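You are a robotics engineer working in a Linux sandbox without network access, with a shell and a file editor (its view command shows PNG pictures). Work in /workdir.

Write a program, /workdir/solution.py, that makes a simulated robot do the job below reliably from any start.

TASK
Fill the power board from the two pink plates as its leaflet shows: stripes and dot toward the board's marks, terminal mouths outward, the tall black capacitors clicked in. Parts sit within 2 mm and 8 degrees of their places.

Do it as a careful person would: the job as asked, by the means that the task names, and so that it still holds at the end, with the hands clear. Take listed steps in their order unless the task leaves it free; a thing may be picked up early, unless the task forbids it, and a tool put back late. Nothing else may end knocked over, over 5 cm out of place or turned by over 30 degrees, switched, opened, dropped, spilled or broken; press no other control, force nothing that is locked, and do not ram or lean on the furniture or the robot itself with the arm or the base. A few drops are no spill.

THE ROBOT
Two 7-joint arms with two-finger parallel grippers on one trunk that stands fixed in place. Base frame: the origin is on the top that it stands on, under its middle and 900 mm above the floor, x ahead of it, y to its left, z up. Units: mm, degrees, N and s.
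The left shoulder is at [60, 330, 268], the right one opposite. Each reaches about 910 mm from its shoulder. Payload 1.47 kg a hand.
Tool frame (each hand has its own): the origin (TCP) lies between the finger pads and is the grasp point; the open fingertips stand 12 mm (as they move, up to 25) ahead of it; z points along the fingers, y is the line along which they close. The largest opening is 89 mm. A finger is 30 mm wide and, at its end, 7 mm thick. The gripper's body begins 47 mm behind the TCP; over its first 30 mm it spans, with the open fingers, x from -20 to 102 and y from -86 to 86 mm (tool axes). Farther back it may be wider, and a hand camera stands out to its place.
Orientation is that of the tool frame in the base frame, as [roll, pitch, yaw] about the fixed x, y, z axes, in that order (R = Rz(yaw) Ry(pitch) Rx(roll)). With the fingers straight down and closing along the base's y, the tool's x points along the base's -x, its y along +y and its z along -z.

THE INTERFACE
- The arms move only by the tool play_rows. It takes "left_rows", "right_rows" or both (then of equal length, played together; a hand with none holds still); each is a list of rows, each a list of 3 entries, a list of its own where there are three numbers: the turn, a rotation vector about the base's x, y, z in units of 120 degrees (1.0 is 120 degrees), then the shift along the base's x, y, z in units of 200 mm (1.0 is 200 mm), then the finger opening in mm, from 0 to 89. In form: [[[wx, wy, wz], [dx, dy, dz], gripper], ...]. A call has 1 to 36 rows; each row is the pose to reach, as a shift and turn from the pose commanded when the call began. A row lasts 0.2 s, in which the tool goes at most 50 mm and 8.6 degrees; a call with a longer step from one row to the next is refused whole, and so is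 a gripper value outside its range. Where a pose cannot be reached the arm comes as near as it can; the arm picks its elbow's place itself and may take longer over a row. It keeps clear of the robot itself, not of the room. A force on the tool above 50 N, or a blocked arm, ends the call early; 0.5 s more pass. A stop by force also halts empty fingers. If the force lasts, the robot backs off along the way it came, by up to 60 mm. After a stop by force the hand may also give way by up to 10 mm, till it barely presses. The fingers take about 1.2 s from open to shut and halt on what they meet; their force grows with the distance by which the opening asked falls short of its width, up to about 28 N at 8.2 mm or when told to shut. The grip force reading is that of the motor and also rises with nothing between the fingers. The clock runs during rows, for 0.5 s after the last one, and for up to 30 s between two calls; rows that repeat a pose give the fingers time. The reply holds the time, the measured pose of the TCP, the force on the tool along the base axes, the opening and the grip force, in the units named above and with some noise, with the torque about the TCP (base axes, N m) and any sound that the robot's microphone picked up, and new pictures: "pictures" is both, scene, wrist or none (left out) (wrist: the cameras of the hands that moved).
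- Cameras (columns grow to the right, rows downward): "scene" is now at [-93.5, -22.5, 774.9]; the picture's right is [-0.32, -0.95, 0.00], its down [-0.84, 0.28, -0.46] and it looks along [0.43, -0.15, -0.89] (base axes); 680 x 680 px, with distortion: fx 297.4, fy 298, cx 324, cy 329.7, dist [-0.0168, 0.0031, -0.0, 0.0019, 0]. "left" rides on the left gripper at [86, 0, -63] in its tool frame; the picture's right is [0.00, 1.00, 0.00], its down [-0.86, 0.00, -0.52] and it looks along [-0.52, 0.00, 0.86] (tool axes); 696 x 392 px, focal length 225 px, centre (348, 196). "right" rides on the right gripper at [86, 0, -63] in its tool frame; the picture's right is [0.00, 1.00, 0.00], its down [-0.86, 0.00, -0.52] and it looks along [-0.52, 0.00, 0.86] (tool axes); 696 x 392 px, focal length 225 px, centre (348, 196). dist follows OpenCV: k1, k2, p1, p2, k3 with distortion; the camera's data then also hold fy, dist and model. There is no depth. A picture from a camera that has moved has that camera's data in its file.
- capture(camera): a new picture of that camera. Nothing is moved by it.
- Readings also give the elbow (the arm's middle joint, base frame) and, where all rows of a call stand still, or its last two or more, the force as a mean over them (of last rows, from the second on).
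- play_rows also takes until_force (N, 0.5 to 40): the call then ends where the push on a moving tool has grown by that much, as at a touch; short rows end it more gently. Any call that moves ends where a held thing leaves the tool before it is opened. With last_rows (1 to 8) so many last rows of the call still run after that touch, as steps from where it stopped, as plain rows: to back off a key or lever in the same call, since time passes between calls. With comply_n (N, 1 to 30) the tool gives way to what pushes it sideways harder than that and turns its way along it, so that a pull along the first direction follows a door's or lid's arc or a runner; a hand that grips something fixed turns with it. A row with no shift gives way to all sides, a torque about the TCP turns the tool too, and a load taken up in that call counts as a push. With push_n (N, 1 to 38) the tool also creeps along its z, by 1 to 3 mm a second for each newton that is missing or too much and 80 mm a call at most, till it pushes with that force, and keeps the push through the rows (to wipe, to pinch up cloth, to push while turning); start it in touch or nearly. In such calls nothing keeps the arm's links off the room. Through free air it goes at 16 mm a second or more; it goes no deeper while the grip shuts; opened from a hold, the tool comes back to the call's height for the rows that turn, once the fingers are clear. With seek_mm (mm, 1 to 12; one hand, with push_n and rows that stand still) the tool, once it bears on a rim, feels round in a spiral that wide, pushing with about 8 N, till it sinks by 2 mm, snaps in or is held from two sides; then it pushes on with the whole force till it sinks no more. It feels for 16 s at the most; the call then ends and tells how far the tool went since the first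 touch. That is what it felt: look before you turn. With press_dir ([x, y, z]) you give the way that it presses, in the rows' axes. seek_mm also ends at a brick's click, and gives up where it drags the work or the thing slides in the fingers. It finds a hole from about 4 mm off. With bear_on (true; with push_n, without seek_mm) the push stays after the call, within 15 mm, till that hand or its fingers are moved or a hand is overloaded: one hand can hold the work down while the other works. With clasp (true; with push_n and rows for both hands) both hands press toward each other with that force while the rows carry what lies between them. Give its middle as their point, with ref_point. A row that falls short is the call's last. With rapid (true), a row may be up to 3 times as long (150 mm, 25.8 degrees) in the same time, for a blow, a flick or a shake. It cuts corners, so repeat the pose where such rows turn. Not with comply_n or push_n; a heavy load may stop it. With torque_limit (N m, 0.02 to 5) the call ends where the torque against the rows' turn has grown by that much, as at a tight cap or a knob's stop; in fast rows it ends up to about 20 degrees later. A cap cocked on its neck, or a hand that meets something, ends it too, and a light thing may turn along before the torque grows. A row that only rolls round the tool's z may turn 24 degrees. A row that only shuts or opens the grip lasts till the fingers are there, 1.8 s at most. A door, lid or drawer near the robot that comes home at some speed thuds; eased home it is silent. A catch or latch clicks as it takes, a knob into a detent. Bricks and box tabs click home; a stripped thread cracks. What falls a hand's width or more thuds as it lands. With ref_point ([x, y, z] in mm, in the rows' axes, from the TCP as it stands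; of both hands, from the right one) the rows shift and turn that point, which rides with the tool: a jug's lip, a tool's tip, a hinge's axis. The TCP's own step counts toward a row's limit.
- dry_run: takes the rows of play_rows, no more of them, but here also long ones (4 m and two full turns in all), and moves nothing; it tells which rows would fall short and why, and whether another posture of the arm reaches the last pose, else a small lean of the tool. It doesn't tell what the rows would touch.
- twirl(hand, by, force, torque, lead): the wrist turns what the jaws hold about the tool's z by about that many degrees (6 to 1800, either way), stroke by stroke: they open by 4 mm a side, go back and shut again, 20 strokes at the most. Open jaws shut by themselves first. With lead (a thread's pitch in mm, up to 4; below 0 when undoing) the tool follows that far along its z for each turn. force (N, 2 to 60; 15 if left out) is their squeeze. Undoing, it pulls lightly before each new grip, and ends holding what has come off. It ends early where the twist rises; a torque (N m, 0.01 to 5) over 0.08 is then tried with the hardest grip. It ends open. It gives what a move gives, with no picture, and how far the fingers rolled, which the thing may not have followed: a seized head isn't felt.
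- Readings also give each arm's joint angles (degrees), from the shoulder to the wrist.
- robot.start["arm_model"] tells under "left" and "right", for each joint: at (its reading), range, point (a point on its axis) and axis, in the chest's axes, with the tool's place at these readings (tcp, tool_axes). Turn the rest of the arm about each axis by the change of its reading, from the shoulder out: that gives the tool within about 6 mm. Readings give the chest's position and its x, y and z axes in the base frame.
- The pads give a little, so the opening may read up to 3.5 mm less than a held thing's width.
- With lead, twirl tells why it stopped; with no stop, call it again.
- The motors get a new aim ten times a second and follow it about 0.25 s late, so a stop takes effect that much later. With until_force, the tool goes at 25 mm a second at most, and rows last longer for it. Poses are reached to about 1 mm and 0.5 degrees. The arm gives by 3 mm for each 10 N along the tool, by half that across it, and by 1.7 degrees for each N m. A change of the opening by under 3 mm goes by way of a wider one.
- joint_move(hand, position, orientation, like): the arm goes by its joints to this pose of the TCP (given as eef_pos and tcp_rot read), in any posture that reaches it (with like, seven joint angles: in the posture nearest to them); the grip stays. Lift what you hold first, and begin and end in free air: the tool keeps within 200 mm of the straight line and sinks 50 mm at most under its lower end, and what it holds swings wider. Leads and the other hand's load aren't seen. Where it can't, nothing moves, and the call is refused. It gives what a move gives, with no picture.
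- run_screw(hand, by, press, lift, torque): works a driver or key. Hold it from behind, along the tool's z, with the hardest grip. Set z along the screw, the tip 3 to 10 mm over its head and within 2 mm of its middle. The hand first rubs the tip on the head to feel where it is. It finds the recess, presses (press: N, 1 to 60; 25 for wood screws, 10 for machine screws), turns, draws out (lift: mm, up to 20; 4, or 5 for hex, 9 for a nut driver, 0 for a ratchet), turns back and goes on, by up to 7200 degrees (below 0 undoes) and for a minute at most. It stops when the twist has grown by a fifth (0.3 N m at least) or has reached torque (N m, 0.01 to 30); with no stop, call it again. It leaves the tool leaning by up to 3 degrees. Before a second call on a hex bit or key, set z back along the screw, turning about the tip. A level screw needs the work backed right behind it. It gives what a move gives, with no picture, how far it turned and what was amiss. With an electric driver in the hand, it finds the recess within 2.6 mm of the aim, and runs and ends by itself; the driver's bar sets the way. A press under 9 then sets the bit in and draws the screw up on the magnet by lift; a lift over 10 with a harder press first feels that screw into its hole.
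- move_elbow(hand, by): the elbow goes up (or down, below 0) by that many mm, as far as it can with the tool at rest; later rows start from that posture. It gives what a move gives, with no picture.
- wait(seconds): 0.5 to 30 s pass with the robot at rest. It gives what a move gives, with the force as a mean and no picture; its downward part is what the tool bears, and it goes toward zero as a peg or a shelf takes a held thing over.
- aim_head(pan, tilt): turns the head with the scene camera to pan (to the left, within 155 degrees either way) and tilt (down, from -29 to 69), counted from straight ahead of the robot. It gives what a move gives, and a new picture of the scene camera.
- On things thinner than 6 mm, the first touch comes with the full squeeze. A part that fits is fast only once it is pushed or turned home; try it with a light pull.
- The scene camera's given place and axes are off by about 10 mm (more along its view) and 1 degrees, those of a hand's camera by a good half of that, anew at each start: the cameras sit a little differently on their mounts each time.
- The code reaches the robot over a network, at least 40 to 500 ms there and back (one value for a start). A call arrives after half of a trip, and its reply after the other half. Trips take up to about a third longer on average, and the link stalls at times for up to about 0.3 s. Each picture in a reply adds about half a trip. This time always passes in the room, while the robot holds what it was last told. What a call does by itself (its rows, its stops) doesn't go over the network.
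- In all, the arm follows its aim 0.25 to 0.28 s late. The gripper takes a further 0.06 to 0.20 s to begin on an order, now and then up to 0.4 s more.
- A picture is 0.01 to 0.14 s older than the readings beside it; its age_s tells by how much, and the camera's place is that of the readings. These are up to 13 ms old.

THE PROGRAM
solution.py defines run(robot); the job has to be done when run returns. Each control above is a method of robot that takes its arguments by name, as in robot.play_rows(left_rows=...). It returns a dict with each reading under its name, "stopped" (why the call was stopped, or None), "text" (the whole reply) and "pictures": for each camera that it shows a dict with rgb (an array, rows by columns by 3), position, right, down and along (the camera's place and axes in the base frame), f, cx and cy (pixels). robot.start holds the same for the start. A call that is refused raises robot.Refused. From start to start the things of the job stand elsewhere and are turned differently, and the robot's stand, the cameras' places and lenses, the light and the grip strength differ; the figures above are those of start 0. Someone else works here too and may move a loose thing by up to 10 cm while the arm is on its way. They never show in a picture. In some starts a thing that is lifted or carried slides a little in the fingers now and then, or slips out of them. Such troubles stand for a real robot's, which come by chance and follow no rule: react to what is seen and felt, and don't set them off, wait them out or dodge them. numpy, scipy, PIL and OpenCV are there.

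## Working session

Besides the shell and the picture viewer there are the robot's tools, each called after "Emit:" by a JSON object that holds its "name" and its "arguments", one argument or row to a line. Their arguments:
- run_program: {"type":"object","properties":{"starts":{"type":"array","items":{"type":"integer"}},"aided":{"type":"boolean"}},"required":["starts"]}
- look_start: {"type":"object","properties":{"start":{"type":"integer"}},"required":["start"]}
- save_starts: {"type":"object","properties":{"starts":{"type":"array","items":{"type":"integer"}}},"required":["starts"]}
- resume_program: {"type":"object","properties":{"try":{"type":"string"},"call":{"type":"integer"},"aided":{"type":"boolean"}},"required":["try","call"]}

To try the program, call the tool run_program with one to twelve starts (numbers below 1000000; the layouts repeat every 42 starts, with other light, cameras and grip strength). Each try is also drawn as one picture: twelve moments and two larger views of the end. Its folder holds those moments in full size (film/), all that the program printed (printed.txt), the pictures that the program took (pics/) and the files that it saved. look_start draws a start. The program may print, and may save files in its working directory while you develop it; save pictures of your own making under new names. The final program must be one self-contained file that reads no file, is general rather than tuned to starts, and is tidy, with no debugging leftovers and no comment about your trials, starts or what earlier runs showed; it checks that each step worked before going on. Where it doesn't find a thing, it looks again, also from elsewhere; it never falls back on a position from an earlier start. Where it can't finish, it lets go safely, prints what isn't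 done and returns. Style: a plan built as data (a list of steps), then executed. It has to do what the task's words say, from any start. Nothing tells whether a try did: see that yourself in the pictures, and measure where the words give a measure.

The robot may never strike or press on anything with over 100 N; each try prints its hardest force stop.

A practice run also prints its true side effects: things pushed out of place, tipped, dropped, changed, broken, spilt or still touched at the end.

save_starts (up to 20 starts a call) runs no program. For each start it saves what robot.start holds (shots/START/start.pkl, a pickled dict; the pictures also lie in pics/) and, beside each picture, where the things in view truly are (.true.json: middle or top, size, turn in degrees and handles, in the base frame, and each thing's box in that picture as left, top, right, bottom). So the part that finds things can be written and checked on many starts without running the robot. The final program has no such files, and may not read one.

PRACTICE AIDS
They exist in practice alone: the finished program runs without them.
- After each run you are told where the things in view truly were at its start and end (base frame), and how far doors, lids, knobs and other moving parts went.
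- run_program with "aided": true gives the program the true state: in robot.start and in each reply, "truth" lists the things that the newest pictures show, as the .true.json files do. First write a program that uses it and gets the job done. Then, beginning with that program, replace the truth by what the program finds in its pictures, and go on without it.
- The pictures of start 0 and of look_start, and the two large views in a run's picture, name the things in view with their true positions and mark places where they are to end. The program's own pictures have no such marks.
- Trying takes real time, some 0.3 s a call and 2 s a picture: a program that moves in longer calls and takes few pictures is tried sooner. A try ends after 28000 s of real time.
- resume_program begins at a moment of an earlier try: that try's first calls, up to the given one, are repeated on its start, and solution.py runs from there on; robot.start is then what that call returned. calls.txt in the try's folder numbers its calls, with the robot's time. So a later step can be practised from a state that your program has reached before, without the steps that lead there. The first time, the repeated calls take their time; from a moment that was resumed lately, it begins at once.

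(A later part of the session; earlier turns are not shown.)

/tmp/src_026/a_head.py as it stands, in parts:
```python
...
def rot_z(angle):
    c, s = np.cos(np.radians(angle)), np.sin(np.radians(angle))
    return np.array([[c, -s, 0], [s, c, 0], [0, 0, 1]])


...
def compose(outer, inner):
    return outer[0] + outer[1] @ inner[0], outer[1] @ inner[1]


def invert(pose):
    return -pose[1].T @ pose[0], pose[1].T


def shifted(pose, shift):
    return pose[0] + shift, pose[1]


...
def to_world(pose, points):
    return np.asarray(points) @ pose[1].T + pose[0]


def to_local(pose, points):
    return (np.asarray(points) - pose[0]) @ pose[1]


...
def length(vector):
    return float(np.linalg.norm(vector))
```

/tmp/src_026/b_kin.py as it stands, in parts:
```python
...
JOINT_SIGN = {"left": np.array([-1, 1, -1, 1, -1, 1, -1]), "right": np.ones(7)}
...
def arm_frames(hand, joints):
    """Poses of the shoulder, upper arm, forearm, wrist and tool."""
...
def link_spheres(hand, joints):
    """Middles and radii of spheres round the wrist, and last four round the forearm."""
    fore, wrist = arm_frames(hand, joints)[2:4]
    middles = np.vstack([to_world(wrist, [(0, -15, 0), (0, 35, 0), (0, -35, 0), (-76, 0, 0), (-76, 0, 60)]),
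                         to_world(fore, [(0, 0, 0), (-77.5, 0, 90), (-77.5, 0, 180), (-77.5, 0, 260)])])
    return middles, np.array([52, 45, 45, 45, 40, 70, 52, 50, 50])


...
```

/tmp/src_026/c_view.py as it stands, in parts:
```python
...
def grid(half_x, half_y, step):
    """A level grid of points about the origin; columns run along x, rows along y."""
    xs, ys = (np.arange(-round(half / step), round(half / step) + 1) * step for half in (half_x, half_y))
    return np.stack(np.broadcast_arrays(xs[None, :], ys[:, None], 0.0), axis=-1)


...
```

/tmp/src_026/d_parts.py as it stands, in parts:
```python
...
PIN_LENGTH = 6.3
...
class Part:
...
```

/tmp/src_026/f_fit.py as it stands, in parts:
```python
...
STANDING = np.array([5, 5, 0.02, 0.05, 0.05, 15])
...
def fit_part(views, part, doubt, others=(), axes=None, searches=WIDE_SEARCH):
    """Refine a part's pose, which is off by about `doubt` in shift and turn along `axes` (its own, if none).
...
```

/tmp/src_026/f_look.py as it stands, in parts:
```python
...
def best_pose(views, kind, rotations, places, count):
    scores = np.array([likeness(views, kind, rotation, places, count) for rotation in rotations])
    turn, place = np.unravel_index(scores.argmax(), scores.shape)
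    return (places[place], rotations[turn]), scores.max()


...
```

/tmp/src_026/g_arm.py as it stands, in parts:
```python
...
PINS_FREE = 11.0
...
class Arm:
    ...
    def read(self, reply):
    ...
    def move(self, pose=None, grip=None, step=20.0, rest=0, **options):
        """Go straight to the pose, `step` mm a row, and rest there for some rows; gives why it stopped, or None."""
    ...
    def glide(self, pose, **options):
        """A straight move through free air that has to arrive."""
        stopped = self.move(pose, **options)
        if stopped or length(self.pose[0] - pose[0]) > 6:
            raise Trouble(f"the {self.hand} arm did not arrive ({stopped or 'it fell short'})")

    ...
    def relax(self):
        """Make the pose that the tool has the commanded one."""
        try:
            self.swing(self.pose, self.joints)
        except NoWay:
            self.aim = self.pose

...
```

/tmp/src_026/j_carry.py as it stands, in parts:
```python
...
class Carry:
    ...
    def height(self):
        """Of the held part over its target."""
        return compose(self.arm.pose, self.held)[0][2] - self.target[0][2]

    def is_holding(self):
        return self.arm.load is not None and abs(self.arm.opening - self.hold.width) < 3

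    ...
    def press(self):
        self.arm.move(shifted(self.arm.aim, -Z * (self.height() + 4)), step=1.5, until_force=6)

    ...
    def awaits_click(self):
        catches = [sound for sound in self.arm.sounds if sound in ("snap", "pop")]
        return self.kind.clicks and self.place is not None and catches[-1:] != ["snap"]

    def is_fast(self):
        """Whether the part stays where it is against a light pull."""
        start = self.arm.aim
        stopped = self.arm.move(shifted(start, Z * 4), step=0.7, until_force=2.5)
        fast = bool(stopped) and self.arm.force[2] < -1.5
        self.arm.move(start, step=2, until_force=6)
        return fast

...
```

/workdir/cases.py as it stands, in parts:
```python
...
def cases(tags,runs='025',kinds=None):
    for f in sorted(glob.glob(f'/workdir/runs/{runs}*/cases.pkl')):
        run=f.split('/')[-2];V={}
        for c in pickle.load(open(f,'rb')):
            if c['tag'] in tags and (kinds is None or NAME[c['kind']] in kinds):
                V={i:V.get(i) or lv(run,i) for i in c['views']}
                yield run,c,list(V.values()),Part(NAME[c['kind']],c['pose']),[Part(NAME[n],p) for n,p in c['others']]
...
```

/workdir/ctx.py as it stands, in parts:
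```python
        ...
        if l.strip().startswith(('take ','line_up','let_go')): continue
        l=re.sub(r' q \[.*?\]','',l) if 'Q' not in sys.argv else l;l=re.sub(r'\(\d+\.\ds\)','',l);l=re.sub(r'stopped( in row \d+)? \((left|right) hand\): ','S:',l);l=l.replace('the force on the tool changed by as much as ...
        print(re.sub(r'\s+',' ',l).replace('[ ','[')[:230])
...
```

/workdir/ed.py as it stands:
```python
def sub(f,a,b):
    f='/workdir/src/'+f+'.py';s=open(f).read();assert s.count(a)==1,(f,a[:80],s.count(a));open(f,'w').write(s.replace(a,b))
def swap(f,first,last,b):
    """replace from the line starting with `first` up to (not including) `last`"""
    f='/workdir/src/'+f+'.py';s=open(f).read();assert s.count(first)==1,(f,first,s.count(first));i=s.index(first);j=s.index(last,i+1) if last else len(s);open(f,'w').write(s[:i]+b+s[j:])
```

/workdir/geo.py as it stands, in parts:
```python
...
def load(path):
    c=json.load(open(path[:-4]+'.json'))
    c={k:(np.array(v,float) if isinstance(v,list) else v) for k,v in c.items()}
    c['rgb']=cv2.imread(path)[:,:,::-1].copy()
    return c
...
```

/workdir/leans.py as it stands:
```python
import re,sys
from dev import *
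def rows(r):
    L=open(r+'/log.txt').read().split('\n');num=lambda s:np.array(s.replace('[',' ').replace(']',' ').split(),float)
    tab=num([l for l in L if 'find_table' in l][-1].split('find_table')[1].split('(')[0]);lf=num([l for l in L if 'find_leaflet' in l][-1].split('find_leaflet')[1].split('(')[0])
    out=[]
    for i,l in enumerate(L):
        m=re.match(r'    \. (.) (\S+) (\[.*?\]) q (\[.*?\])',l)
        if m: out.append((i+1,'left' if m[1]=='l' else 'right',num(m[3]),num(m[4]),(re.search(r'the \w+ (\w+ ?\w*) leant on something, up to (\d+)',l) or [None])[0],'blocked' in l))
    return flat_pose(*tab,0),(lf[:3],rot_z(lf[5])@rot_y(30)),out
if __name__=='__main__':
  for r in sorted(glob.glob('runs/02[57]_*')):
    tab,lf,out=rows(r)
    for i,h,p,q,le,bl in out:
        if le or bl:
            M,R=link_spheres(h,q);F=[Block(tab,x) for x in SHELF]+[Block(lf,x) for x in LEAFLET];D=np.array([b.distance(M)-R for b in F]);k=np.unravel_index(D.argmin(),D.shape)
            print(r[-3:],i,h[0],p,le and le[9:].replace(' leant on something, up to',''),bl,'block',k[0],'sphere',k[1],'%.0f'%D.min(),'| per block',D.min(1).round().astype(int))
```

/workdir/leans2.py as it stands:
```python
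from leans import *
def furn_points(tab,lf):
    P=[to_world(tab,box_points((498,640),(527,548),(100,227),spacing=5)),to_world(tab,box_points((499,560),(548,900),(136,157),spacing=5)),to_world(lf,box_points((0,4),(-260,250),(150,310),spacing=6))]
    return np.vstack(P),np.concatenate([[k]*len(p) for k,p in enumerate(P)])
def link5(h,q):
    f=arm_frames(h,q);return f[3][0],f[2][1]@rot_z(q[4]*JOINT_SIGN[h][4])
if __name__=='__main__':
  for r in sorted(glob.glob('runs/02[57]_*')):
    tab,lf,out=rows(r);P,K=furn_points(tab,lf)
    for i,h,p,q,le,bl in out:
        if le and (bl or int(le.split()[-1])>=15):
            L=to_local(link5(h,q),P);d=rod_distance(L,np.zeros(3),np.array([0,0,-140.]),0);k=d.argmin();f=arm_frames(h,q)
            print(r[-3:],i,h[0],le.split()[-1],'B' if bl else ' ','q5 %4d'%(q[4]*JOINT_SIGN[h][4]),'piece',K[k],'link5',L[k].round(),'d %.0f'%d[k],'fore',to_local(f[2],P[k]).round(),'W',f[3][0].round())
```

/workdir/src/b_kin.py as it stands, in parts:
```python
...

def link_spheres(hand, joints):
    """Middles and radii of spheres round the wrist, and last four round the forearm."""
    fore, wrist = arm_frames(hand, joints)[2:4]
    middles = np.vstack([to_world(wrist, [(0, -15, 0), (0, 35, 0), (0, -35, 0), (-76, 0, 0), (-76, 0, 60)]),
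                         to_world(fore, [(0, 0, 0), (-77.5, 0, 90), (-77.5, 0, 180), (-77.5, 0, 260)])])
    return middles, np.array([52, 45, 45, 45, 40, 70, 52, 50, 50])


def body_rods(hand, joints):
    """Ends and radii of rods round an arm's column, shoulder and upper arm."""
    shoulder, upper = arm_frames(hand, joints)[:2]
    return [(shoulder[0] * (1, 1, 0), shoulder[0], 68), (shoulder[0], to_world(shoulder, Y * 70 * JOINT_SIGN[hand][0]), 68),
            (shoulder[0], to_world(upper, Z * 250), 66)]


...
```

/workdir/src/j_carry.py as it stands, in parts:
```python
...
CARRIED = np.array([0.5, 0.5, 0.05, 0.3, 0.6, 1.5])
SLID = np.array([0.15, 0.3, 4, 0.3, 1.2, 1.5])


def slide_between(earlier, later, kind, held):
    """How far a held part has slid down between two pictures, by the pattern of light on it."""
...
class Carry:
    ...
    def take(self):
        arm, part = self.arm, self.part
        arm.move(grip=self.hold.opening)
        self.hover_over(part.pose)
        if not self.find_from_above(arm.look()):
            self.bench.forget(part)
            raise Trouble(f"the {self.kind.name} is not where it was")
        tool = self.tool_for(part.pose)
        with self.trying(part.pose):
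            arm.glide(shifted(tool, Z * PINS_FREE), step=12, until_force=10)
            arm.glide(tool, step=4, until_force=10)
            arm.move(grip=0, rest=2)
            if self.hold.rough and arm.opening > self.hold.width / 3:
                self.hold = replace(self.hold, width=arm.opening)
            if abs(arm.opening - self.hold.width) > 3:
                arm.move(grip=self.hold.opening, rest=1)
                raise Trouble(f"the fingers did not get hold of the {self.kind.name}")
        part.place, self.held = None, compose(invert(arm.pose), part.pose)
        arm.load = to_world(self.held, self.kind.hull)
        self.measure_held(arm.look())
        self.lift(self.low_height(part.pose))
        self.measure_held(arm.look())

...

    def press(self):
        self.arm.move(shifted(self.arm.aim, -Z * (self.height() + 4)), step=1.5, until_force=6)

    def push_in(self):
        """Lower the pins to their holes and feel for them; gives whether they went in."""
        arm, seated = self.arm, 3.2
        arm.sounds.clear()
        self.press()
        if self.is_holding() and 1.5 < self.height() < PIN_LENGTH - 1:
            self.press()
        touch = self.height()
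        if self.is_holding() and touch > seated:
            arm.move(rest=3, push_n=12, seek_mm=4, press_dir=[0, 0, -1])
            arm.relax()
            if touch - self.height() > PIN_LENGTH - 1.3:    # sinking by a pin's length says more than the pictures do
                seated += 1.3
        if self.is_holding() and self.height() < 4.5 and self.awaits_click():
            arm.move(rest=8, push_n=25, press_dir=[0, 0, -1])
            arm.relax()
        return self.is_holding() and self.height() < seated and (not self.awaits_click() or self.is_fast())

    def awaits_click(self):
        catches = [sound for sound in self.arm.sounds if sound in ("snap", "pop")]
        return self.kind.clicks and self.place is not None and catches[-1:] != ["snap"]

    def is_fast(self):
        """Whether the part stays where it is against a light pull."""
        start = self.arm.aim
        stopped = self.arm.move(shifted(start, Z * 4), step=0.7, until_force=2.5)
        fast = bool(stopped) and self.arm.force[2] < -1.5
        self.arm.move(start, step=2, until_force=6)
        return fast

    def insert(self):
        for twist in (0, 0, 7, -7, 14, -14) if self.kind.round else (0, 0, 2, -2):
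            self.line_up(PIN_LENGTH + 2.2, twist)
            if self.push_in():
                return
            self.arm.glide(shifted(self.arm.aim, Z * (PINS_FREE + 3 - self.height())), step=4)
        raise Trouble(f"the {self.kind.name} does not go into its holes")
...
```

```bash
cd /workdir && export OMP_NUM_THREADS=1 OPENBLAS_NUM_THREADS=1 && cat > leans3.py <<'E'
from leans2 import *
hit,free=[],[]
for r in sorted(glob.glob('runs/02[57]_*')):
    tab,lf,out=rows(r);P,K=furn_points(tab,lf);prev={}
    for n,(i,h,p,q,le,bl) in enumerate(out):
        f=link5(h,q);s=-JOINT_SIGN[h][0]
        if np.linalg.norm(P[::7]-f[0],axis=1).min()>200: continue
        L=to_local(f,P)*(1,s,1);L=L[np.linalg.norm(L,axis=1)<220]
        if le and (bl or int(le.split()[-1])>=15): hit.append((r[-3:],i,L,(f[1][:,1]*s).round(1)))
        elif not le: free.append((r[-3:],i,L))
pickle.dump((hit,free),open('/tmp/leans.pkl','wb'))
def cl(L,S): return min((np.linalg.norm(L-c[:3],axis=1)-c[3]).min() for c in np.array(S,float))
for S in ([(0,40,0,50),(0,38,-50,46),(0,36,-90,44)],[(0,45,0,50),(0,40,-40,48),(0,38,-80,46)],[(0,42,0,52),(0,36,-65,52)]):
    print(S);print(' hit',[round(cl(h[2],S)) for h in hit]);f=sorted((round(cl(x[2],S)),x[0],x[1]) for x in free);print(' free',len(f),f[:14],[sum(x[0]<t for x in f) for t in (0,5,10)])
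print([h[3] for h in hit[2:5]])
F=np.vstack([x[2] for x in free])
for z in (50,25,0,-25,-50,-75,-100,-125):
    print(z,[int(min(F[(abs(F[:,2]-z)<12)&(abs(F[:,0]-x)<10)&(F[:,1]>0),1],default=999)) for x in (-60,-40,-20,0,20,40,60)],[int(max(F[(abs(F[:,2]-z)<12)&(abs(F[:,0]-x)<10)&(F[:,1]<0),1],default=-999)) for x in (-60,-40,-20,0,20,40,60)])
E
python leans3.py; grep -n -E "^==|^!!|^####|recognise" runs/027_start383/log.txt | sed -n '/ON PINS filter/,/set the filter capacitor at (29/p' | grep -v "travel NoWay" | cut -c1-215 | head -60
```

```text
[(0, 40, 0, 50), (0, 38, -50, 46), (0, 36, -90, 44)]
 hit [-1, -2, 48, 48, 52, -3, 2, 74, 4, 6, 1, -2, -6, -3, -1, -4, 1, -6, 1, -2, -2, -2, -1, 2, -3, -5]
 free 1433 [(-9, '387', 1827), (-6, '387', 1116), (-6, '387', 1276), (-5, '387', 1111), (-5, '387', 1112), (-4, '387', 1140), (-4, '387', 1141), (-3, '387', 1129), (-3, '387', 1134), (-3, '387', 1823), (-2, '383', 718), (-2, '383', 720), (-2, '387', 1628), (-1, '297', 1076)] [16, 32, 61]
[(0, 45, 0, 50), (0, 40, -40, 48), (0, 38, -80, 46)]
 hit [-5, -6, 49, 49, 52, -5, 1, 71, 0, 3, -3, -4, -8, -6, -4, -7, -1, -7, -4, -5, -5, -5, -4, -3, -7, -10]
 free 1433 [(-13, '387', 1827), (-8, '387', 1111), (-8, '387', 1112), (-8, '387', 1116), (-8, '387', 1823), (-7, '387', 1134), (-7, '387', 1140), (-7, '387', 1141), (-7, '387', 1276), (-6, '383', 718), (-6, '383', 720), (-6, '387', 1129), (-5, '297', 1076), (-5, '383', 709)] [24, 51, 80]
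[(0, 42, 0, 52), (0, 36, -65, 52)]
 hit [-4, -5, 49, 49, 52, -6, -1, 71, -5, -2, -3, -6, -9, -5, -4, -7, -2, -11, -1, -9, -9, -9, -8, -5, -11, -9]
 free 1433 [(-12, '387', 1827), (-11, '387', 1276), (-9, '387', 1116), (-8, '387', 1111), (-8, '387', 1112), (-8, '387', 1628), (-7, '387', 1134), (-7, '387', 1140), (-7, '387', 1141), (-7, '387', 1823), (-5, '383', 709), (-5, '383', 716), (-5, '383', 718), (-5, '383', 720)] [25, 47, 78]
[array([ 0.5,  0.3, -0.8]), array([ 0.5,  0.3, -0.8]), array([ 0.5,  0.3, -0.8])]
50 [2, 49, 50, 48, 56, 4, 0] [-1, -27, -18, -9, -13, -1, 0]
25 [51, 48, 71, 73, 92, 82, 59] [-144, -162, -999, -999, -999, -999, -999]
0 [44, 46, 74, 81, 82, 80, 78] [-142, -999, -999, -999, -999, -999, -999]
-25 [105, 97, 90, 85, 74, 70, 71] [-999, -999, -999, -999, -999, -999, -999]
-50 [114, 97, 85, 76, 74, 63, 66] [-999, -999, -999, -999, -999, -999, -999]
-75 [113, 146, 92, 80, 79, 71, 72] [-999, -999, -999, -999, -999, -999, -999]
-100 [96, 130, 163, 150, 146, 119, 115] [-999, -999, -999, -999, -999, -999, -999]
-125 [81, 114, 143, 155, 147, 155, 999] [-999, -999, -999, -999, -999, -999, -999]
480:#### ON PINS filter capacitor 6.1
500:  recognise filter capacitor 3 [ 319. -213.   19.] q 0.95 (array([ 308.3, -208.2,   26. ]), 'up', array([-0.64,  0.75, -0.15]), np.False_) [([311.0, -210.0, 26.0], 90)]
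507:  recognise filter capacitor 6 [ 308. -208.   19.] q 0.45 (array([ 307.7, -208.7,   25.8]), 'up', array([ 0.79, -0.62, -0.01]), np.True_) [([311.0, -210.0, 26.0], 90)]
509:!! let_go Trouble the filter capacitor did not stay as it was put
512:#### take stock after a trouble
548:  recognise output relay 3 [ 279. -227.   18.] q 1.39 (array([ 277.7, -228.1,   29.4]), 'up', array([0.  , 0.05, 1.  ]), np.False_) [([277.0, -228.0, 26.0], 0)]
555:  recognise output relay 6 [ 278. -228.   18.] q 1.33 (array([ 277.1, -227.9,   29.4]), 'up', array([-0.  , -0.01,  1.  ]), np.True_) [([277.0, -228.0, 26.0], 0)]
566:  recognise output relay 3 [ 279. -227.   18.] q 0.00 None [([277.0, -228.0, 26.0], 0)]
575:  recognise output relay 3 [ 265. -280.   18.] q 1.45 (array([ 262.7, -280.5,   29.3]), 'up', array([-0.  , -0.02,  1.  ]), np.False_) [([263.0, -281.0, 26.0], 0)]
582:  recognise output relay 6 [ 263. -280.   18.] q 1.31 (array([ 262.8, -280.6,   28.9]), 'up', array([0., 0., 1.]), np.True_) [([263.0, -281.0, 26.0], 0)]
597:  recognise filter capacitor 3 [ 319. -213.   18.] q 1.17 (array([ 308.7, -208.7,   24.8]), 'up', array([-0.98,  0.09, -0.17]), np.True_) [([311.0, -210.0, 26.0], 90)]
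600:#### set the filter capacitor at (-4, 8)
602:== filter capacitor left from [ 297.15 -205.72   27.05  153.58   78.8   138.69] to [ 163.93 -150.54    8.93  115.86   84.41  175.75] tool [ 311. -209.   48. -180.    0.  -14.] -> [180.  -8.  60.] cost 1.2
640:  recognise filter capacitor 3 [ 170. -140.    0.] q 1.39 (array([ 170.8, -138.9,    7. ]), 'up', array([-0.94, -0.34, -0.02]), np.True_) [([172.0, -137.0, 8.0], 90)]
644:== filter capacitor left from [ 176.89 -128.34    7.29  -92.98   70.31  147.56] to [ 200.7    47.85   20.    -90.73   70.33 -130.69] tool [ 169. -142.   31.  180.    1. -120.] -> [180.   0. -40.] cost 0.7
680:  recognise filter capacitor 3 [210.  40.  12.] q 1.59 (array([210.6,  39.2,  18.4]), 'up', array([-0.46,  0.89, -0.03]), np.True_) [([208.0, 41.0, 19.0], 90)]
684:== filter capacitor left from [201.19  46.88  18.79  92.03  27.55  51.39] to [ 320.8  -211.95   18.14    0.      0.   -105.59] tool [228.  25.  41. 180. -52. 140.] -> [180.  40.  12.] cost 13.6
732:  recognise filter capacitor 3 [ 321. -212.   19.] q 0.96 (array([ 324.1, -214.9,   28.5]), 'up', array([-0.19, -0.97,  0.14]), np.False_) [([322.0, -214.0, 26.0], 90)]
739:  recognise filter capacitor 6 [ 324. -215.   19.] q 1.14 (array([ 325.3, -213.5,   26.6]), 'up', array([-0.48, -0.87, -0.05]), np.True_) [([322.0, -214.0, 26.0], 90)]
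743:== filter capacitor right from [ 313.38 -215.69   27.21  -93.16   28.89  -80.77] to [ 163.84 -150.5     8.19  -90.77   28.93  -30.37] tool [ 327. -213.   50.  180.   -2.   11.] -> [180.  -4.  60.] cost 2.4
786:  recognise filter capacitor 3 [ 170. -140.    0.] q 1.40 (array([ 170.5, -140.3,    6.8]), 'up', array([-0.94,  0.34, -0.06]), np.True_) [([169.0, -143.0, 8.0], 90)]
790:== filter capacitor left from [ 164.79 -151.05    7.67  100.46   69.6   161.71] to [ 244.66 -473.91   12.      0.01   -0.01  -87.96] tool [ 182. -120.   27. -180.  -64. -118.] -> [180.  30.  72.] cost 15.0
839:  recognise filter capacitor 3 [ 245. -474.   12.] q 1.62 (array([ 257.5, -467.5,   18.7]), 'up', array([ 0.98,  0.22, -0.02]), np.True_) [([257.0, -470.0, 19.0], 90)]
843:== filter capacitor right from [ 254.72 -479.34   18.89   95.73  -77.33  161.27] to [ 163.93 -150.56    8.03   91.4   -77.39  148.63] tool [ 258. -464.   43.  180.    1.   77.] -> [180.   0.  60.] cost 2.0
884:  recognise filter capacitor 3 [ 170. -140.    0.] q 0.45 (array([ 170.1, -139.2,    7.3]), 'up', array([0.99, 0.16, 0.01]), np.True_) []
894:  recognise filter capacitor 6 [ 170. -139.    0.] q -0.77 (array([ 169.7, -139.7,    8.6]), 'up', array([ 0.97, -0.24,  0.06]), np.False_) []
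896:!! let_go Trouble the filter capacitor did not stay as it was put
901:#### take stock after a trouble
935:  recognise filter capacitor 3 [ 170. -140.    0.] q -1.59 (array([ 174.3, -128.7,    0.6]), 'up', array([0.47, 0.65, 0.6 ]), np.False_) []
968:  recognise filter capacitor 3 [ 159. -202.    0.] q 1.15 (array([ 157.8, -202.2,    8.5]), 'up', array([-0.82, -0.57, -0.  ]), np.False_) [([158.0, -205.0, 8.0], 90)]
978:  recognise filter capacitor 6 [ 158. -202.    0.] q 1.19 (array([ 157.3, -202. ,    7.6]), 'up', array([-0.61, -0.79, -0.01]), np.True_) [([158.0, -205.0, 8.0], 90)]
981:#### set the filter capacitor at (-4, 8)
983:== filter capacitor right from [ 158.99 -214.03    7.71  -90.43   37.49    8.16] to [ 319.26 -212.69   18.14    0.      0.     74.39] tool [ 154. -181.   30.  180.  -50.  -82.] -> [180.  40. -53.] cost 19.6
1011:!! call NoWay the right arm refused (it found no way there; nothing moved)
1012:!! call NoWay the right arm refused (it found no way there; nothing moved)
1054:  recognise filter capacitor 3 [ 319. -213.   18.] q 1.41 (array([ 319.7, -218.5,   26.3]), 'up', array([ 0.11,  0.99, -0.01]), np.True_) [([318.0, -216.0, 26.0], 90)]
1058:== filter capacitor right from [ 312.14 -209.     26.5    90.76   -6.03   37.86] to [ 244.66 -473.91   12.     -0.01    0.01   92.04] tool [ 331. -233.   49. -180.   41.  -52.] -> [180. -50.  -4.] cost 17.2
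1080:!! call NoWay the right arm refused (it found no way there; nothing moved)
1107:  recognise filter capacitor 3 [ 245. -474.   12.] q 1.59 (array([ 240. , -476. ,   19.3]), 'up', array([-0.45, -0.89, -0.01]), np.True_) [([243.0, -476.0, 19.0], 90)]
1111:== filter capacitor right from [ 252.14 -476.33   19.46  -90.6    26.83   88.73] to [ 319.26 -212.69   18.14    0.      0.   -105.61] tool [ 215. -476.   39. -180.  -66.   -1.] -> [180.  25. 138.] cost 15.9
1162:  recognise filter capacitor 3 [ 319. -213.   19.] q 1.21 (array([ 325.9, -214. ,   26.2]), 'up', array([-0.02, -1.  , -0.01]), np.True_) [([324.0, -212.0, 26.0], 90)]
1166:== filter capacitor right from [ 317.1  -205.54   26.34  -90.84    0.9  -133.54] to [ 244.66 -473.91   12.      0.01   -0.01  -87.96] tool [ 336. -224.   50.  180.   26.  -44.] -> [180. -65.   1.] cost 16.3
1214:  recognise filter capacitor 3 [ 245. -474.   12.] q 1.55 (array([ 259.1, -476.9,   19.3]), 'up', array([-0.99,  0.11, -0.  ]), np.True_) [([256.0, -477.0, 19.0], 90)]
1218:== filter capacitor right from [ 247.   -477.76   19.46   90.75   83.42   94.84] to [ 337.9  -261.99   26.85   90.18   83.42  170.18] tool [ 262. -477.   44.  180.   -0. -176.] -> [ 180.   -0. -100.] cost 2.0
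1253:  recognise filter capacitor 3 [ 340. -250.   19.] q 1.48 (array([ 336. , -248.5,   26.8]), 'up', array([ 0.15, -0.99,  0.  ]), np.True_) [([335.0, -252.0, 26.0], 90)]
1257:== filter capacitor left from [ 333.71 -260.48   26.71  -89.82   -8.46  -10.17] to [ 318.71 -213.     18.94    0.      0.   -105.64] tool [ 340. -228.   45. -180.  -65. -100.] -> [-180.   25.  173.] cost 15.3
1281:!! hover_over NoWay there is no room for the hand at the filter capacitor
1286:!! travel Trouble the left arm was stopped on its way (stopped (left hand): the held thing left the tool; the commanded pose is now the measured one)
1291:#### set the filter capacitor at (-4, 8)
1293:== filter capacitor right from [ 248.11 -521.83   12.      0.01    0.01 -173.54] to [ 318.71 -213.     18.94    0.      0.   -105.64] tool [ 248. -522.   42. -180.    0. -174.] -> [ 180.    0. -106.] cost 2.3
1381:!! insert Trouble the filter capacitor does not go into its holes
1409:  recognise filter capacitor 3 [ 248. -522.   12.] q 1.26 (array([ 251.8, -523.8,   24.1]), 'up', array([0.06, 0.01, 1.  ]), np.True_) [([252.0, -524.0, 21.0], 0)]
1415:#### take stock after a trouble
1462:  recognise filter capacitor 3 [ 248. -522.   12.] q 0.00 None [([252.0, -524.0, 21.0], 0)]
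1470:  recognise filter capacitor 3 [ 336. -248.   19.] q -0.59 (array([ 323.2, -242. ,   27.8]), 'up', array([ 0.05, -0.27,  0.96]), np.False_) []
1487:  recognise filter capacitor 3 [ 367. -334.   19.] q 1.32 (array([ 369.2, -335. ,   24.6]), 'up', array([ 0.23, -0.97, -0.01]), np.True_) [([368.0, -338.0, 24.0], 90)]
1490:#### set the filter capacitor at (-4, 8)
1492:== filter capacitor right from [ 366.61 -346.87   24.69  -90.39  -13.3   -11.54] to [ 244.66 -473.91   12.      0.01   -0.01  -87.96] tool [ 373. -316.   50. -180.  -50. -102.] -> [-180.   40. -165.] cost 13.6
1500:!! glide Trouble the right arm did not arrive (stopped in row 2 (right hand): the arm was blocked; the commanded pose is now the measured one)
1503:#### take stock after a trouble
```

```bash
cd /workdir && f=runs/027_start383/log.txt; for r in 1058,1100 1111,1155; do sed -n ${r}p $f | grep -v -E "follow_board|next_move" | sed -E 's/ q \[[^]]*\]//; s/stopped in row [0-9]+ \([a-z]+ hand\): //; s/; the commanded.*//' | cut -c1-190; echo; done
```

```text
== filter capacitor right from [ 312.14 -209.     26.5    90.76   -6.03   37.86] to [ 244.66 -473.91   12.     -0.01    0.01   92.04] tool [ 331. -233.   49. -180.   41.  -52.] -> [180. -50.
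    . l 1426.9 [289.7 -19.5 143.1] F [ 0.2 -1.4 -0.8] g 88.4 0.1  
    . l 1429.4 [417.8 262.9 220.3] F [ 0.1 -1.2  0.2] g 88.4 0.1  
    . l 1431.2 [301.  495.5 279.8] F [ 0.6  0.4 -0.3] g 88.4 0.1  
    . r 1432.2 [ 275.9 -600.   222.7] F [ 0.3  1.1 -0.6] g 23.6 0.1  
    . r 1436.2 [ 330.5 -232.8  108.7] F [-0.2 -0.6  0.1] g 23.6 0.1  
  VIEW 180 
  fit_part filter capacitor share 0.95 moved [-0.28  0.02 -0.9  -0.02 -0.14  0.  ] (0.0s)
  find_from_above True colour 0.47 (0.3s)
    . r 1439.7 [ 329.6 -232.4   60.7] F [-0.3  0.8 -0.6] g 23.6 0.1  
    . r 1441.1 [ 330.  -232.8   49.3] F [0.  0.3 0.4] g 23.6 0.1  
    . r 1443.2 [ 329.9 -232.8   49.3] F [0.3 0.8 0.3] g 15.5 27.9  
  VIEW 181 
  fit_part filter capacitor share 0.90 moved [-0.37  0.06 -2.3  -0.04  0.37 -0.  ] (0.0s)
  measure_held [-1.63 -0.09  1.67 -0.13 -0.08 -0.28] (0.0s)
    . r 1445.1 [ 329.5 -232.9   59.9] F [-0.8  0.2 -0.1] g 15.5 27.6  
    . r 1446.3 [ 329.8 -232.8   79.1] F [0.9 0.4 0.3] g 15.5 28.1  
  VIEW 182 
  fit_part filter capacitor share 0.90 moved [-0.09  0.03  0.33 -0.66  0.24  0.01] (0.0s)
  measure_held [-1.83 -0.08  1.35 -0.23  0.6  -0.42] (0.0s)
    . r 1449.2 [ 329.6 -232.4   94.8] F [-0.3 -0.3  0.8] g 15.5 27.8  
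    . r 1452.4 [ 259.4 -494.5  116.4] F [-0.5 -0.6  0. ] g 15.5 27.8  
!! call NoWay the right arm refused (it found no way there; nothing moved)
    . r 1454.6 [ 208.5 -514.7  106.6] F [-0.1  0.2  0.4] g 15.5 27.8  
    . r 1456.6 [ 222.3 -472.7   89.9] F [ 0.  -0.4  0.1] g 15.5 27.7  
  VIEW 183 
  fit_part filter capacitor share 0.85 moved [-0.15 -0.14 -1.15  0.56 -0.12  0.22] (0.0s)
  measure_held [-0.14  0.16  0.51 -0.02  0.04 -0.51] (0.0s)
    . r 1459.4 [ 221.4 -472.4   53.8] F [ 0.2 -0.5  1. ] g 15.5 27.9  
  VIEW 184 
  fit_part filter capacitor share 0.94 moved [ 0.03 -0.81  0.   -1.01  0.17 -0.41] (0.0s)
  measure_held [-0.29 -0.16  0.97 -0.38  1.06 -0.3 ] (0.0s)
    . r 1460.9 [ 221.7 -472.4   51.9] F [ 0.  -0.2 -0.9] g 15.5 28.3  
    . r 1463.0 [ 221.7 -472.2   47.1] F [-0.4 -0.6  1.1] g 15.5 28.1 the force on the tool changed by as much as was asked
    . r 1464.4 [ 221.5 -472.2   47.1] F [ 0.1 -1.2  2.1] g 15.5 28.1 the force on the tool changed by as much as was asked
    . r 1481.9 [ 217.1 -475.5   38.7] F [ 0.5 -3.9  8.3] g 15.5 28.2  {'the right tool went since the first touch': [-4.2, -3.6, -8.3]}
    . r 1482.9 [ 217.1 -475.5   38.8] F [-0.4  0.5  0.3] g 15.5 28.0  
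  push_in True height -4.08 (0.0s)
    . r 1484.4 [ 217.1 -475.5   38.7] F [-0.4  0.  -0.5] g 23.7 0.0  
    . r 1485.8 [ 216.7 -475.5   49.5] F [1.2 0.  0.1] g 23.7 0.0  
    . r 1487.4 [ 217.  -474.9   98.5] F [-0.1 -0.1  0.2] g 23.7 0.0  
    . r 1489.4 [ 217.  -474.9   98.4] F [-0.2  0.1 -0.1] g 87.6 0.0  
    . r 1492.0 [ 202.5 -524.8  112. ] F [ 0.1 -0.5 -0.1] g 87.6 0.1  

== filter capacitor right from [ 252.14 -476.33   19.46  -90.6    26.83   88.73] to [ 319.26 -212.69   18.14    0.      0.   -105.61] tool [ 215. -476.   39. -180.  -66.   -1.] -> [180.  25.
    . r 1514.0 [ 240.9 -480.8   87.4] F [-0.2 -0.1 -0.6] g 20.0 0.0  
  wander 3 (0.4s)
    . r 1517.8 [ 376.2 -516.8  197.2] F [ 0.7 -0.2 -0.1] g 20.0 0.1  
    . r 1520.2 [ 254.  -554.4  149.9] F [-0.3  0.2 -0.5] g 20.0 0.1  
    . r 1522.6 [ 184.3 -552.6  120.6] F [ 0.4 -0.5 -0.5] g 20.0 0.1  
    . r 1524.5 [ 215.6 -475.2   99. ] F [0.1 0.6 0.2] g 20.0 0.0  
  VIEW 188 
  fit_part filter capacitor share 0.77 moved [ 0.14 -0.07  0.4   0.25  0.49  0.01] (0.0s)
  find_from_above True colour 0.58 (0.3s)
    . r 1528.1 [ 214.8 -475.2   50.2] F [0.2 0.2 0.6] g 20.0 0.1  
    . r 1529.5 [ 215.1 -475.7   39.3] F [1.4 0.6 0.1] g 20.0 0.0  
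    . r 1531.3 [ 215.2 -475.5   39.4] F [-0.2  0.2  0.8] g 15.4 28.7  
  VIEW 189 
  fit_part filter capacitor share 0.83 moved [ 0.16 -0.08  0.15  0.14  0.28  0.  ] (0.0s)
  measure_held [-0.42 -0.7  -0.58 -0.13  0.14  0.15] (0.0s)
    . r 1533.2 [ 215.  -474.9   50. ] F [ 0.  -0.3 -0.1] g 15.4 28.1  
    . r 1534.6 [ 215.2 -474.2   84.6] F [-0.6  0.5  0. ] g 15.4 28.4  
  VIEW 190 
  fit_part filter capacitor share 0.87 moved [-0.06  0.03  0.07 -0.38 -0.53  0.  ] (0.0s)
  measure_held [-0.52 -0.22 -0.65  0.45  0.24 -0.12] (0.0s)
    . r 1537.5 [ 272.1 -430.9  101.1] F [ 0.6 -0.4  0.2] g 15.4 27.3  
    . r 1540.1 [ 304.4 -199.    90.4] F [-0.2 -0.2  0. ] g 15.4 27.9  
  VIEW 191 
  fit_part filter capacitor share 0.86 moved [-0.2   0.08  0.34  0.24 -0.16  0.05] (0.0s)
  measure_held [-0.01 -0.01 -0.04  0.46 -0.04 -0.19] (0.0s)
    . r 1542.4 [ 303.8 -199.1   66.4] F [-0.9  0.   0.2] g 15.4 28.0  
  VIEW 192 
  fit_part filter capacitor share 0.82 moved [-0.02 -0.11 -0.    0.01 -0.05  0.19] (0.0s)
  measure_held [ 0.11 -0.08 -0.09  0.42 -0.07 -0.38] (0.0s)
    . r 1544.0 [ 304.4 -198.7   63.8] F [ 0.1  0.  -0.3] g 15.4 27.9  
    . r 1545.6 [ 304.1 -199.    62. ] F [-0.2  0.4  0.7] g 15.4 28.0 the force on the tool changed by as much as was asked
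    . r 1561.9 [ 308.9 -201.2   53.7] F [0.7 0.7 0.1] g 15.4 28.0 it sank and bears again, or is held from two sides
    . r 1563.0 [ 309.  -200.9   53.7] F [0.3 1.  0.3] g 15.4 27.9  
  push_in True height -1.88 (0.0s)
    . r 1564.4 [ 309.  -201.    53.6] F [-0.1  0.1  0. ] g 19.6 0.0  
    . r 1565.8 [ 308.7 -200.6   64.9] F [0.6 0.3 0. ] g 19.6 0.1  
    . r 1567.5 [ 309.  -201.9  113.7] F [0.4 0.2 0. ] g 19.6 0.1  
    . r 1569.5 [ 393.8 -337.9  252.1] F [-0.1 -0.9  0. ] g 19.6 0.1  
    . r 1571.2 [ 275.2 -600.9  222.1] F [-0.1 -0.2 -0.2] g 19.6 0.1  
    . l 1574.8 [414.4 257.6 224.8] F [ 0.  -0.6  1.3] g 88.4 0.0  
    . l 1577.8 [290.7 -21.3 147.7] F [-0.4 -0.6 -0.8] g 88.4 0.0  
    . l 1580.0 [ 352.7 -213.    99.4] F [-0.8  0.1 -0.1] g 88.4 0.0  
```

```bash
cd /workdir && cat > uprights.py <<'E'
import re,glob,numpy as np
num=lambda s:np.array(s.split(),float)
for r in sorted(glob.glob('runs/02[1-9]_*/log.txt')):
    L=open(r).read().split('\n');I=[i for i,l in enumerate(L) if l.startswith('==')]+[len(L)]
    for a,b in zip(I,I[1:]):
        m=re.match(r'== (.*) (left|right)( ROUGH)? from \[(.*?)\] to \[(.*?)\] tool \[(.*?)\] -> \[(.*?)\]',L[a]);s,t,g,e=(num(m[k]) for k in (4,5,6,7))
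        if max(abs(s[3]),abs(s[4]))>20 and max(abs(t[3]),abs(t[4]))<2:
            seg=L[a:b];res=[re.findall(r'\], (\d+)\)',l) for l in seg if 'recognise' in l][:1];pl=[l.split('off')[0].split('place')[1] for l in seg if 'let_go place' in l][:1]
            print(r[5:17],a+1,m[1][:9],m[2][0],'lean %d->%d'%(g[4],e[1]),'z',t[2],[l.split('push_in')[1].split('(')[0].replace(' height','').strip() for l in seg if ' push_in' in l],'seeks',sum('felt' in l or 'sank' in l or 'first touch' in l for l in seg),res,pl,[l[3:50] for l in seg if l.startswith('!!') and 'NoWay' not in l][:1])
E
python uprights.py
```

```text
025_start297 1028 regulator l lean 29->-60 z 18.96 ['True -0.05'] seeks 1 [['0']] [] ['travel Trouble the right arm was stopped on its']
025_start311 599 filter ca l lean -65->25 z 18.79 ['True 1.08'] seeks 0 [['0']] [' None '] []
027_start380 1063 filter ca r lean -59->30 z 12.01 ['True 0.05'] seeks 0 [['0']] [' None '] []
027_start383 684 filter ca l lean -52->40 z 18.14 ['True 0.29'] seeks 1 [['90']] [' None '] []
027_start383 790 filter ca l lean -64->30 z 12.0 ['True -3.36'] seeks 1 [['90']] [' None '] []
027_start383 983 filter ca r lean -50->40 z 18.14 ['False 4.30', 'True -3.00'] seeks 2 [['90']] [' None '] []
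027_start383 1058 filter ca r lean 41->-50 z 12.0 ['True -4.08'] seeks 1 [['90']] [' None '] []
027_start383 1111 filter ca r lean -66->25 z 18.14 ['True -1.88'] seeks 1 [['90']] [' None '] []
027_start383 1166 filter ca r lean 26->-65 z 12.0 ['True 0.68'] seeks 1 [['90']] [' None '] []
027_start383 1257 filter ca l lean -65->25 z 18.94 [] seeks 0 [] [] ['travel Trouble the left arm was stopped on its ']
027_start383 1492 filter ca r lean -50->40 z 12.0 [] seeks 0 [['90']] [] ['glide Trouble the right arm did not arrive (sto']
027_start383 1565 filter ca r lean -59->30 z 18.73 ['False 4.24', 'True 1.04'] seeks 1 [['0']] [' None '] []
027_start383 2127 snap-in c r lean 25->-65 z 11.98 ['True 2.99'] seeks 0 [['91']] [' None '] []
027_start383 2179 snap-in c r lean 26->-65 z 11.98 ['True -1.03'] seeks 1 [['0']] [' None '] []
027_start384 228 film capa l lean -63->25 z 11.99 ['True -0.22'] seeks 0 [['0']] [' None '] []
027_start384 624 output re r lean 31->-60 z 19.32 ['True 1.19'] seeks 0 [['0']] [' None '] []
027_start384 827 filter ca r lean -60->30 z 18.87 ['True 0.33'] seeks 1 [['0']] [' None '] []
027_start387 480 output re r lean -60->30 z 18.81 [] seeks 0 [['90']] [] ['glide Trouble the right arm did not arrive (it ']
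027_start387 546 output re r lean -46->45 z 18.84 ['True 1.10'] seeks 0 [['0']] [' None '] []
027_start387 711 filter ca l lean -48->40 z 18.87 [] seeks 0 [['90']] [] ['glide Trouble the left arm did not arrive (stop']
027_start387 874 filter ca r lean 27->-65 z 12.0 ['True 1.43'] seeks 1 [['90']] [' None '] []
027_start387 966 filter ca r lean -66->25 z 18.6 ['False 3.69', 'True -5.54'] seeks 2 [['90']] [' None '] []
027_start387 1044 filter ca r lean 36->-55 z 12.0 [] seeks 0 [['90']] [] ['glide Trouble the right arm did not arrive (sto']
027_start387 1103 filter ca l lean 41->-50 z 18.77 [] seeks 0 [['90']] [' None '] ['glide Trouble the left arm did not arrive (stop']
027_start387 1197 filter ca l lean 40->-50 z 18.99 [] seeks 0 [['90']] [' None '] []
027_start387 1247 filter ca l lean 39->-50 z 18.99 [] seeks 0 [['90']] [' None '] ['glide Trouble the left arm did not arrive (stop']
027_start387 1339 filter ca l lean 40->-50 z 19.11 [] seeks 0 [['90']] [' None '] ['glide Trouble the left arm did not arrive (stop']
027_start387 1431 filter ca r lean 24->-65 z 12.0 [] seeks 0 [['90']] [' None '] []
027_start387 1476 filter ca l lean 40->-50 z 18.3 [] seeks 0 [['90']] [' None '] []
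027_start387 1526 filter ca r lean 44->-45 z 12.0 ['True -2.22'] seeks 1 [['90']] [' None '] []
027_start387 1578 filter ca r lean -50->40 z 18.3 ['False 6.11', 'False 5.50'] seeks 2 [['90']] [' None '] ['glide Trouble the right arm did not arrive (sto']
027_start387 1745 filter ca r lean 46->-45 z 19.04 ['True 1.98'] seeks 1 [['90']] [' None '] []
027_start387 1796 filter ca l lean -44->45 z 18.91 ['True 0.74'] seeks 0 [['0']] [' None '] []
027_start389 810 regulator l lean -64->25 z 19.0 ['True 0.58'] seeks 0 [['0']] [' None '] []
027_start391 680 fuse hold r lean -61->30 z 12.0 ['True 0.24'] seeks 1 [['90']] [' None '] []
027_start391 876 fuse hold r lean -66->25 z 12.0 ['True 0.43'] seeks 0 [['0']] [' None '] []
027_start393 493 output re l lean -55->35 z 18.81 ['True 0.83'] seeks 0 [['0']] [' None '] []
027_start396 828 fuse hold r lean -62->30 z 12.0 ['True 0.33'] seeks 0 [['0']] [' None '] []
```

```bash
cd /workdir && f=runs/027_start383/log.txt; sed -n 1293,1345p $f | grep -v -E "next_move" | sed -E 's/ q \[[^]]*\]//; s/stopped in row [0-9]+ \([a-z]+ hand\): //; s/; the commanded.*//' | cut -c1-150 | grep -v "^    \. . [0-9.]* \[[^]]*\] F \[[^]]*\] g [0-9. ]*$"; grep -h PIN_STAND runs/027_*/log.txt | sort | uniq -c; python - <<'E'
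import pickle
d=pickle.load(open('shots/0/start.pkl','rb'));print({k:v for k,v in d.items() if 'allow' in k or 'so far' in k});print(d['text'][-300:])
E
```

```text
== filter capacitor right from [ 248.11 -521.83   12.      0.01    0.01 -173.54] to [ 318.71 -213.     18.94    0.      0.   -105.64] tool [ 248. -522
  VIEW 214 
  fit_part filter capacitor share 0.66 moved [-0.42  0.1   0.    0.   -0.    7.5 ] (0.0s)
  find_from_above True colour 0.43 (0.3s)
  VIEW 215 
  fit_part filter capacitor share 0.61 moved [-0.74 -0.02 -0.   -0.   -0.06 12.85] (0.0s)
  measure_held [ -1.03   2.56   0.52  -0.26  -0.11 -13.02] (0.0s)
  VIEW 216 
  fit_part filter capacitor share 0.64 moved [-0.77  0.3   0.01  0.07 -0.56  0.27] (0.0s)
  measure_held [ -2.12   2.55   0.51  -0.19   0.46 -13.29] (0.0s)
  VIEW 217 
  fit_part filter capacitor share 0.68 moved [ 0.33 -0.    0.    0.04 -0.58 -0.37] (0.0s)
  measure_held [ -2.1    2.57   0.51  -0.15   1.04 -12.92] (0.0s)
  follow_board True [ 309.8  -214.51   18.97 -105.56] (0.1s)
  VIEW 218 
  fit_part filter capacitor share 0.65 moved [-0.22  0.07  0.    0.04 -0.28 -0.17] (0.0s)
  measure_held [ -2.48   2.61   0.51  -0.1    1.32 -12.76] (0.0s)
  follow_board True [ 309.98 -214.81   18.95 -105.63] (0.1s)
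    . r 1823.0 [ 320.3 -216.5   55.3] F [-0.2 -0.2  0.4] g 15.4 28.1 the force on the tool changed by as much as was asked
    . r 1833.1 [ 330.6 -216.7   55.5] F [0.2 1.3 8.5] g 15.4 27.9  {'the right tool went since the first touch': [10.1, -0.2, -0.1]}
  push_in False height 5.86 (0.0s)
  VIEW 219 
  fit_part filter capacitor share 0.65 moved [ 0.07  0.02  0.   -0.12 -0.24 -0.17] (0.0s)
  measure_held [ -2.54   2.54   0.51  -0.22   1.56 -12.59] (0.0s)
  follow_board True [ 310.05 -214.45   19.04 -105.62] (0.0s)
    . r 1839.0 [ 320.8 -216.4   55.4] F [-0.2 -0.1  1.3] g 15.4 27.5 the force on the tool changed by as much as was asked
    . r 1856.2 [ 319.5 -215.4   55.3] F [-1.  -0.3  7.5] g 15.4 27.8  {'the right tool went since the first touch': [-1.2, 1.1, -0.1]}
  push_in False height 5.45 (0.0s)
  VIEW 220 
  fit_part filter capacitor share 0.63 moved [ 0.1  -0.14  0.   -0.11 -0.3   0.59] (0.0s)
  measure_held [ -2.59   2.63   0.51  -0.35   1.86 -13.18] (0.0s)
  follow_board True [ 309.73 -214.87   18.95 -105.61] (0.0s)
      2   PIN_STAND bridge rectifier 1
      7   PIN_STAND output relay 1
      2   PIN_STAND output relay 4
      4   PIN_STAND ring choke 1
      1   PIN_STAND ring choke 3
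      2   PIN_STAND ring choke 4
      1   PIN_STAND ring choke 6
{}
.02, 0.03, -0.02]
right_grip_width: 89.0
right_finger_force: 0.1
right_joint angles: [-79.1, -15.4, -8.3, 114.8, -2.2, 80.4, 93.2]
right_elbow: [47.5, -305.1, 562.2]
chest position: [0.0, 0.1, 268.0]
chest axes: [[1.0, 0.0004, 0.0], [-0.0004, 1.0, 0.0], [0.0, 0.0, 1.0]]
head pan, tilt: [-18.6, 62.9]
```

```bash
cd /workdir && export OMP_NUM_THREADS=1 OPENBLAS_NUM_THREADS=1 && cat cases.py ed.py && python - <<'E'
import re,glob,numpy as np
A=[]
for r in glob.glob('runs/027_*/log.txt'):
    for seg in open(r).read().split('\n==')[1:]:
        m=[np.array(x.split(),float) for x in re.findall(r'measure_held \[(.*?)\]',seg)]
        if len(m)>=4: A.append((m[0][1],m[1][1],m[3][1]))
A=np.array(A);print(len(A),A.mean(0),A.std(0),np.sort(abs(A[:,2]))[-6:])
E
```

```text
from dev import *
NAME={k.name:k for k in KINDS}
def cases(tags,runs='025',kinds=None):
    for f in sorted(glob.glob(f'/workdir/runs/{runs}*/cases.pkl')):
        run=f.split('/')[-2];V={}
        for c in pickle.load(open(f,'rb')):
            if c['tag'] in tags and (kinds is None or NAME[c['kind']] in kinds):
                V={i:V.get(i) or lv(run,i) for i in c['views']}
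                yield run,c,list(V.values()),Part(NAME[c['kind']],c['pose']),[Part(NAME[n],p) for n,p in c['others']]
def on_pins(c):
    return c['kind'] in c['pins'] and (NAME[c['kind']] is not RELAY or to_local(c['board'],c['pose'][0])[0]<50)
def sub(f,a,b):
    f='/workdir/src/'+f+'.py';s=open(f).read();assert s.count(a)==1,(f,a[:80],s.count(a));open(f,'w').write(s.replace(a,b))
def swap(f,first,last,b):
    """replace from the line starting with `first` up to (not including) `last`"""
    f='/workdir/src/'+f+'.py';s=open(f).read();assert s.count(first)==1,(f,first,s.count(first));i=s.index(first);j=s.index(last,i+1) if last else len(s);open(f,'w').write(s[:i]+b+s[j:])
173 [0.0600578  0.06971098 0.05872832] [0.34580307 0.35401157 0.39430865] [0.91 0.97 1.05 1.43 1.85 2.61]
```

```bash
cd /workdir && export OMP_NUM_THREADS=1 OPENBLAS_NUM_THREADS=1 && python - <<'E'
from ed import *
swap('b_kin','def link_spheres','def body_rods','''def link_spheres(hand, joints):
    """Middles and radii of spheres round the wrist and the housing at its side, and last four round the forearm."""
    fore, wrist = arm_frames(hand, joints)[2:4]
    side = -JOINT_SIGN[hand][0] * wrist[1][:, 1]
    middles = np.vstack([to_world(wrist, [(0, -15, 0), (0, 35, 0), (0, -35, 0), (-76, 0, 0), (-76, 0, 60)]),
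                         [wrist[0] + side * out - fore[1][:, 2] * back for out, back in ((42, 0), (40, 40), (37, 80))],
                         to_world(fore, [(0, 0, 0), (-77.5, 0, 90), (-77.5, 0, 180), (-77.5, 0, 260)])])
    return middles, np.array([52, 45, 45, 45, 40, 49, 47, 46, 70, 52, 50, 50])


''')
sub('j_carry','''SLID = np.array([0.15, 0.3, 4, 0.3, 1.2, 1.5])
''','''SLID = np.array([0.15, 0.3, 4, 0.3, 1.2, 1.5])
SEATED = 3.2
TAPS = [rot_z(137.5 * k) @ X * 0.65 * k ** 0.5 for k in range(1, 12)]
''')
swap('j_carry','    def press(self):','    def awaits_click','''    def press(self):
        """Lower the part till it bears, and once more if its pins are then halfway in; gives its height."""
        for _ in range(2):
            self.arm.move(shifted(self.arm.aim, -Z * (self.height() + 4)), step=1.5, until_force=6)
            if not (self.is_holding() and 1.5 < self.height() < PIN_LENGTH - 1):
                break
        return self.height()

    def feel_for_holes(self):
        """Set the pins down and slide them round till they sink; gives whether they did."""
        touch = self.press()
        if self.is_holding() and touch > SEATED:
            self.arm.move(rest=3, push_n=12, seek_mm=4, press_dir=[0, 0, -1])
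            self.arm.relax()
        return self.height() < np.clip(touch - PIN_LENGTH + 1.3, SEATED, SEATED + 1.3)

    def tap_for_holes(self):
        """Set the pins down on one spot after another till they sink; gives whether they did."""
        above, touches = shifted(self.arm.aim, Z * (PINS_FREE - self.height())), []
        for shift in TAPS:
            touches.append(self.press())
            if not self.is_holding() or touches[-1] < max(SEATED - 0.9, max(touches) - PIN_LENGTH + 1.3):
                return self.is_holding()
            self.arm.glide(shifted(above, shift), step=4)
        return False

    def push_in(self):
        """Bring the pins into their holes; gives whether they went in. A thin can held aslant would turn if dragged."""
        arm = self.arm
        arm.sounds.clear()
        aslant = self.kind.round and not self.kind.clicks and arm.aim[1][2, 2] > -0.95
        sunk = self.tap_for_holes() if aslant else self.feel_for_holes()
        if self.is_holding() and self.height() < SEATED + 1.3 and self.awaits_click():
            arm.move(rest=8, push_n=25, press_dir=[0, 0, -1])
            arm.relax()
            sunk = sunk or self.height() < SEATED
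        return self.is_holding() and sunk and (not self.awaits_click() or self.is_fast())

''')
sub('j_carry','''        part.place, self.held = None, compose(invert(arm.pose), part.pose)
''','''        held = compose(invert(arm.pose), part.pose)
        part.place, self.held = None, shifted(held, Y * (self.held[0] - held[0]))       # the fingers centre the part
''')
E
cat > t_ab.py <<'E'
from cases import *
from multiprocessing import Pool
def go(run):
    out=[];rng=np.random.default_rng(0)
    for run,c,V,p,o in cases(('above',),run):
        pose,s=fit_part(V,p,STANDING,o,np.eye(3));row=[run[-3:],p.kind.name[:8],round(s,2)]
        for off in (0*Z,rot_z(rng.uniform(0,360))@X*3.5,rot_z(rng.uniform(0,360))@X*5):
            st=shifted(p.pose,off);a,sa=fit_part(V,Part(p.kind,st),STANDING,o,np.eye(3))
            r=best_pose(V,p.kind,[st[1]],st[0]+grid(6,6,1).reshape(-1,3),320)[0];b,sb=fit_part(V,Part(p.kind,r),STANDING,o,np.eye(3))
            row+=[length(a[0]-pose[0]),sa,length(b[0]-pose[0]),sb]
        out.append(row)
    return out
R=sum(Pool(2).map(go,['025_start297','025_start311','025_start315','025_start317']),[]);A=np.array([r[3:] for r in R])
print(len(A))
for k in range(3):
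    a,sa,b,sb=A[:,4*k:4*k+4].T
    print('case',k,'edge-only wrong',np.sum(a>1.2),'of them share>0.6',np.sum((a>1.2)&(sa>.6)),[(m,int(np.sum(np.where(sb>sa+m,b,a)>1.2))) for m in (0,.05,.1,.15)])
print([(r[0],r[1],np.round(r[3:7],2)) for r in R if r[5]>1.2 and r[6]>r[4]])
E
time python t_ab.py
```

```text
91
case 0 edge-only wrong 0 of them share>0.6 0 [(0, 0), (0.05, 0), (0.1, 0), (0.15, 0)]
case 1 edge-only wrong 56 of them share>0.6 18 [(0, 0), (0.05, 1), (0.1, 2), (0.15, 7)]
case 2 edge-only wrong 88 of them share>0.6 24 [(0, 2), (0.05, 2), (0.1, 5), (0.15, 8)]
[]
real	0m19.832s
user	0m36.539s
sys	0m1.688s
```

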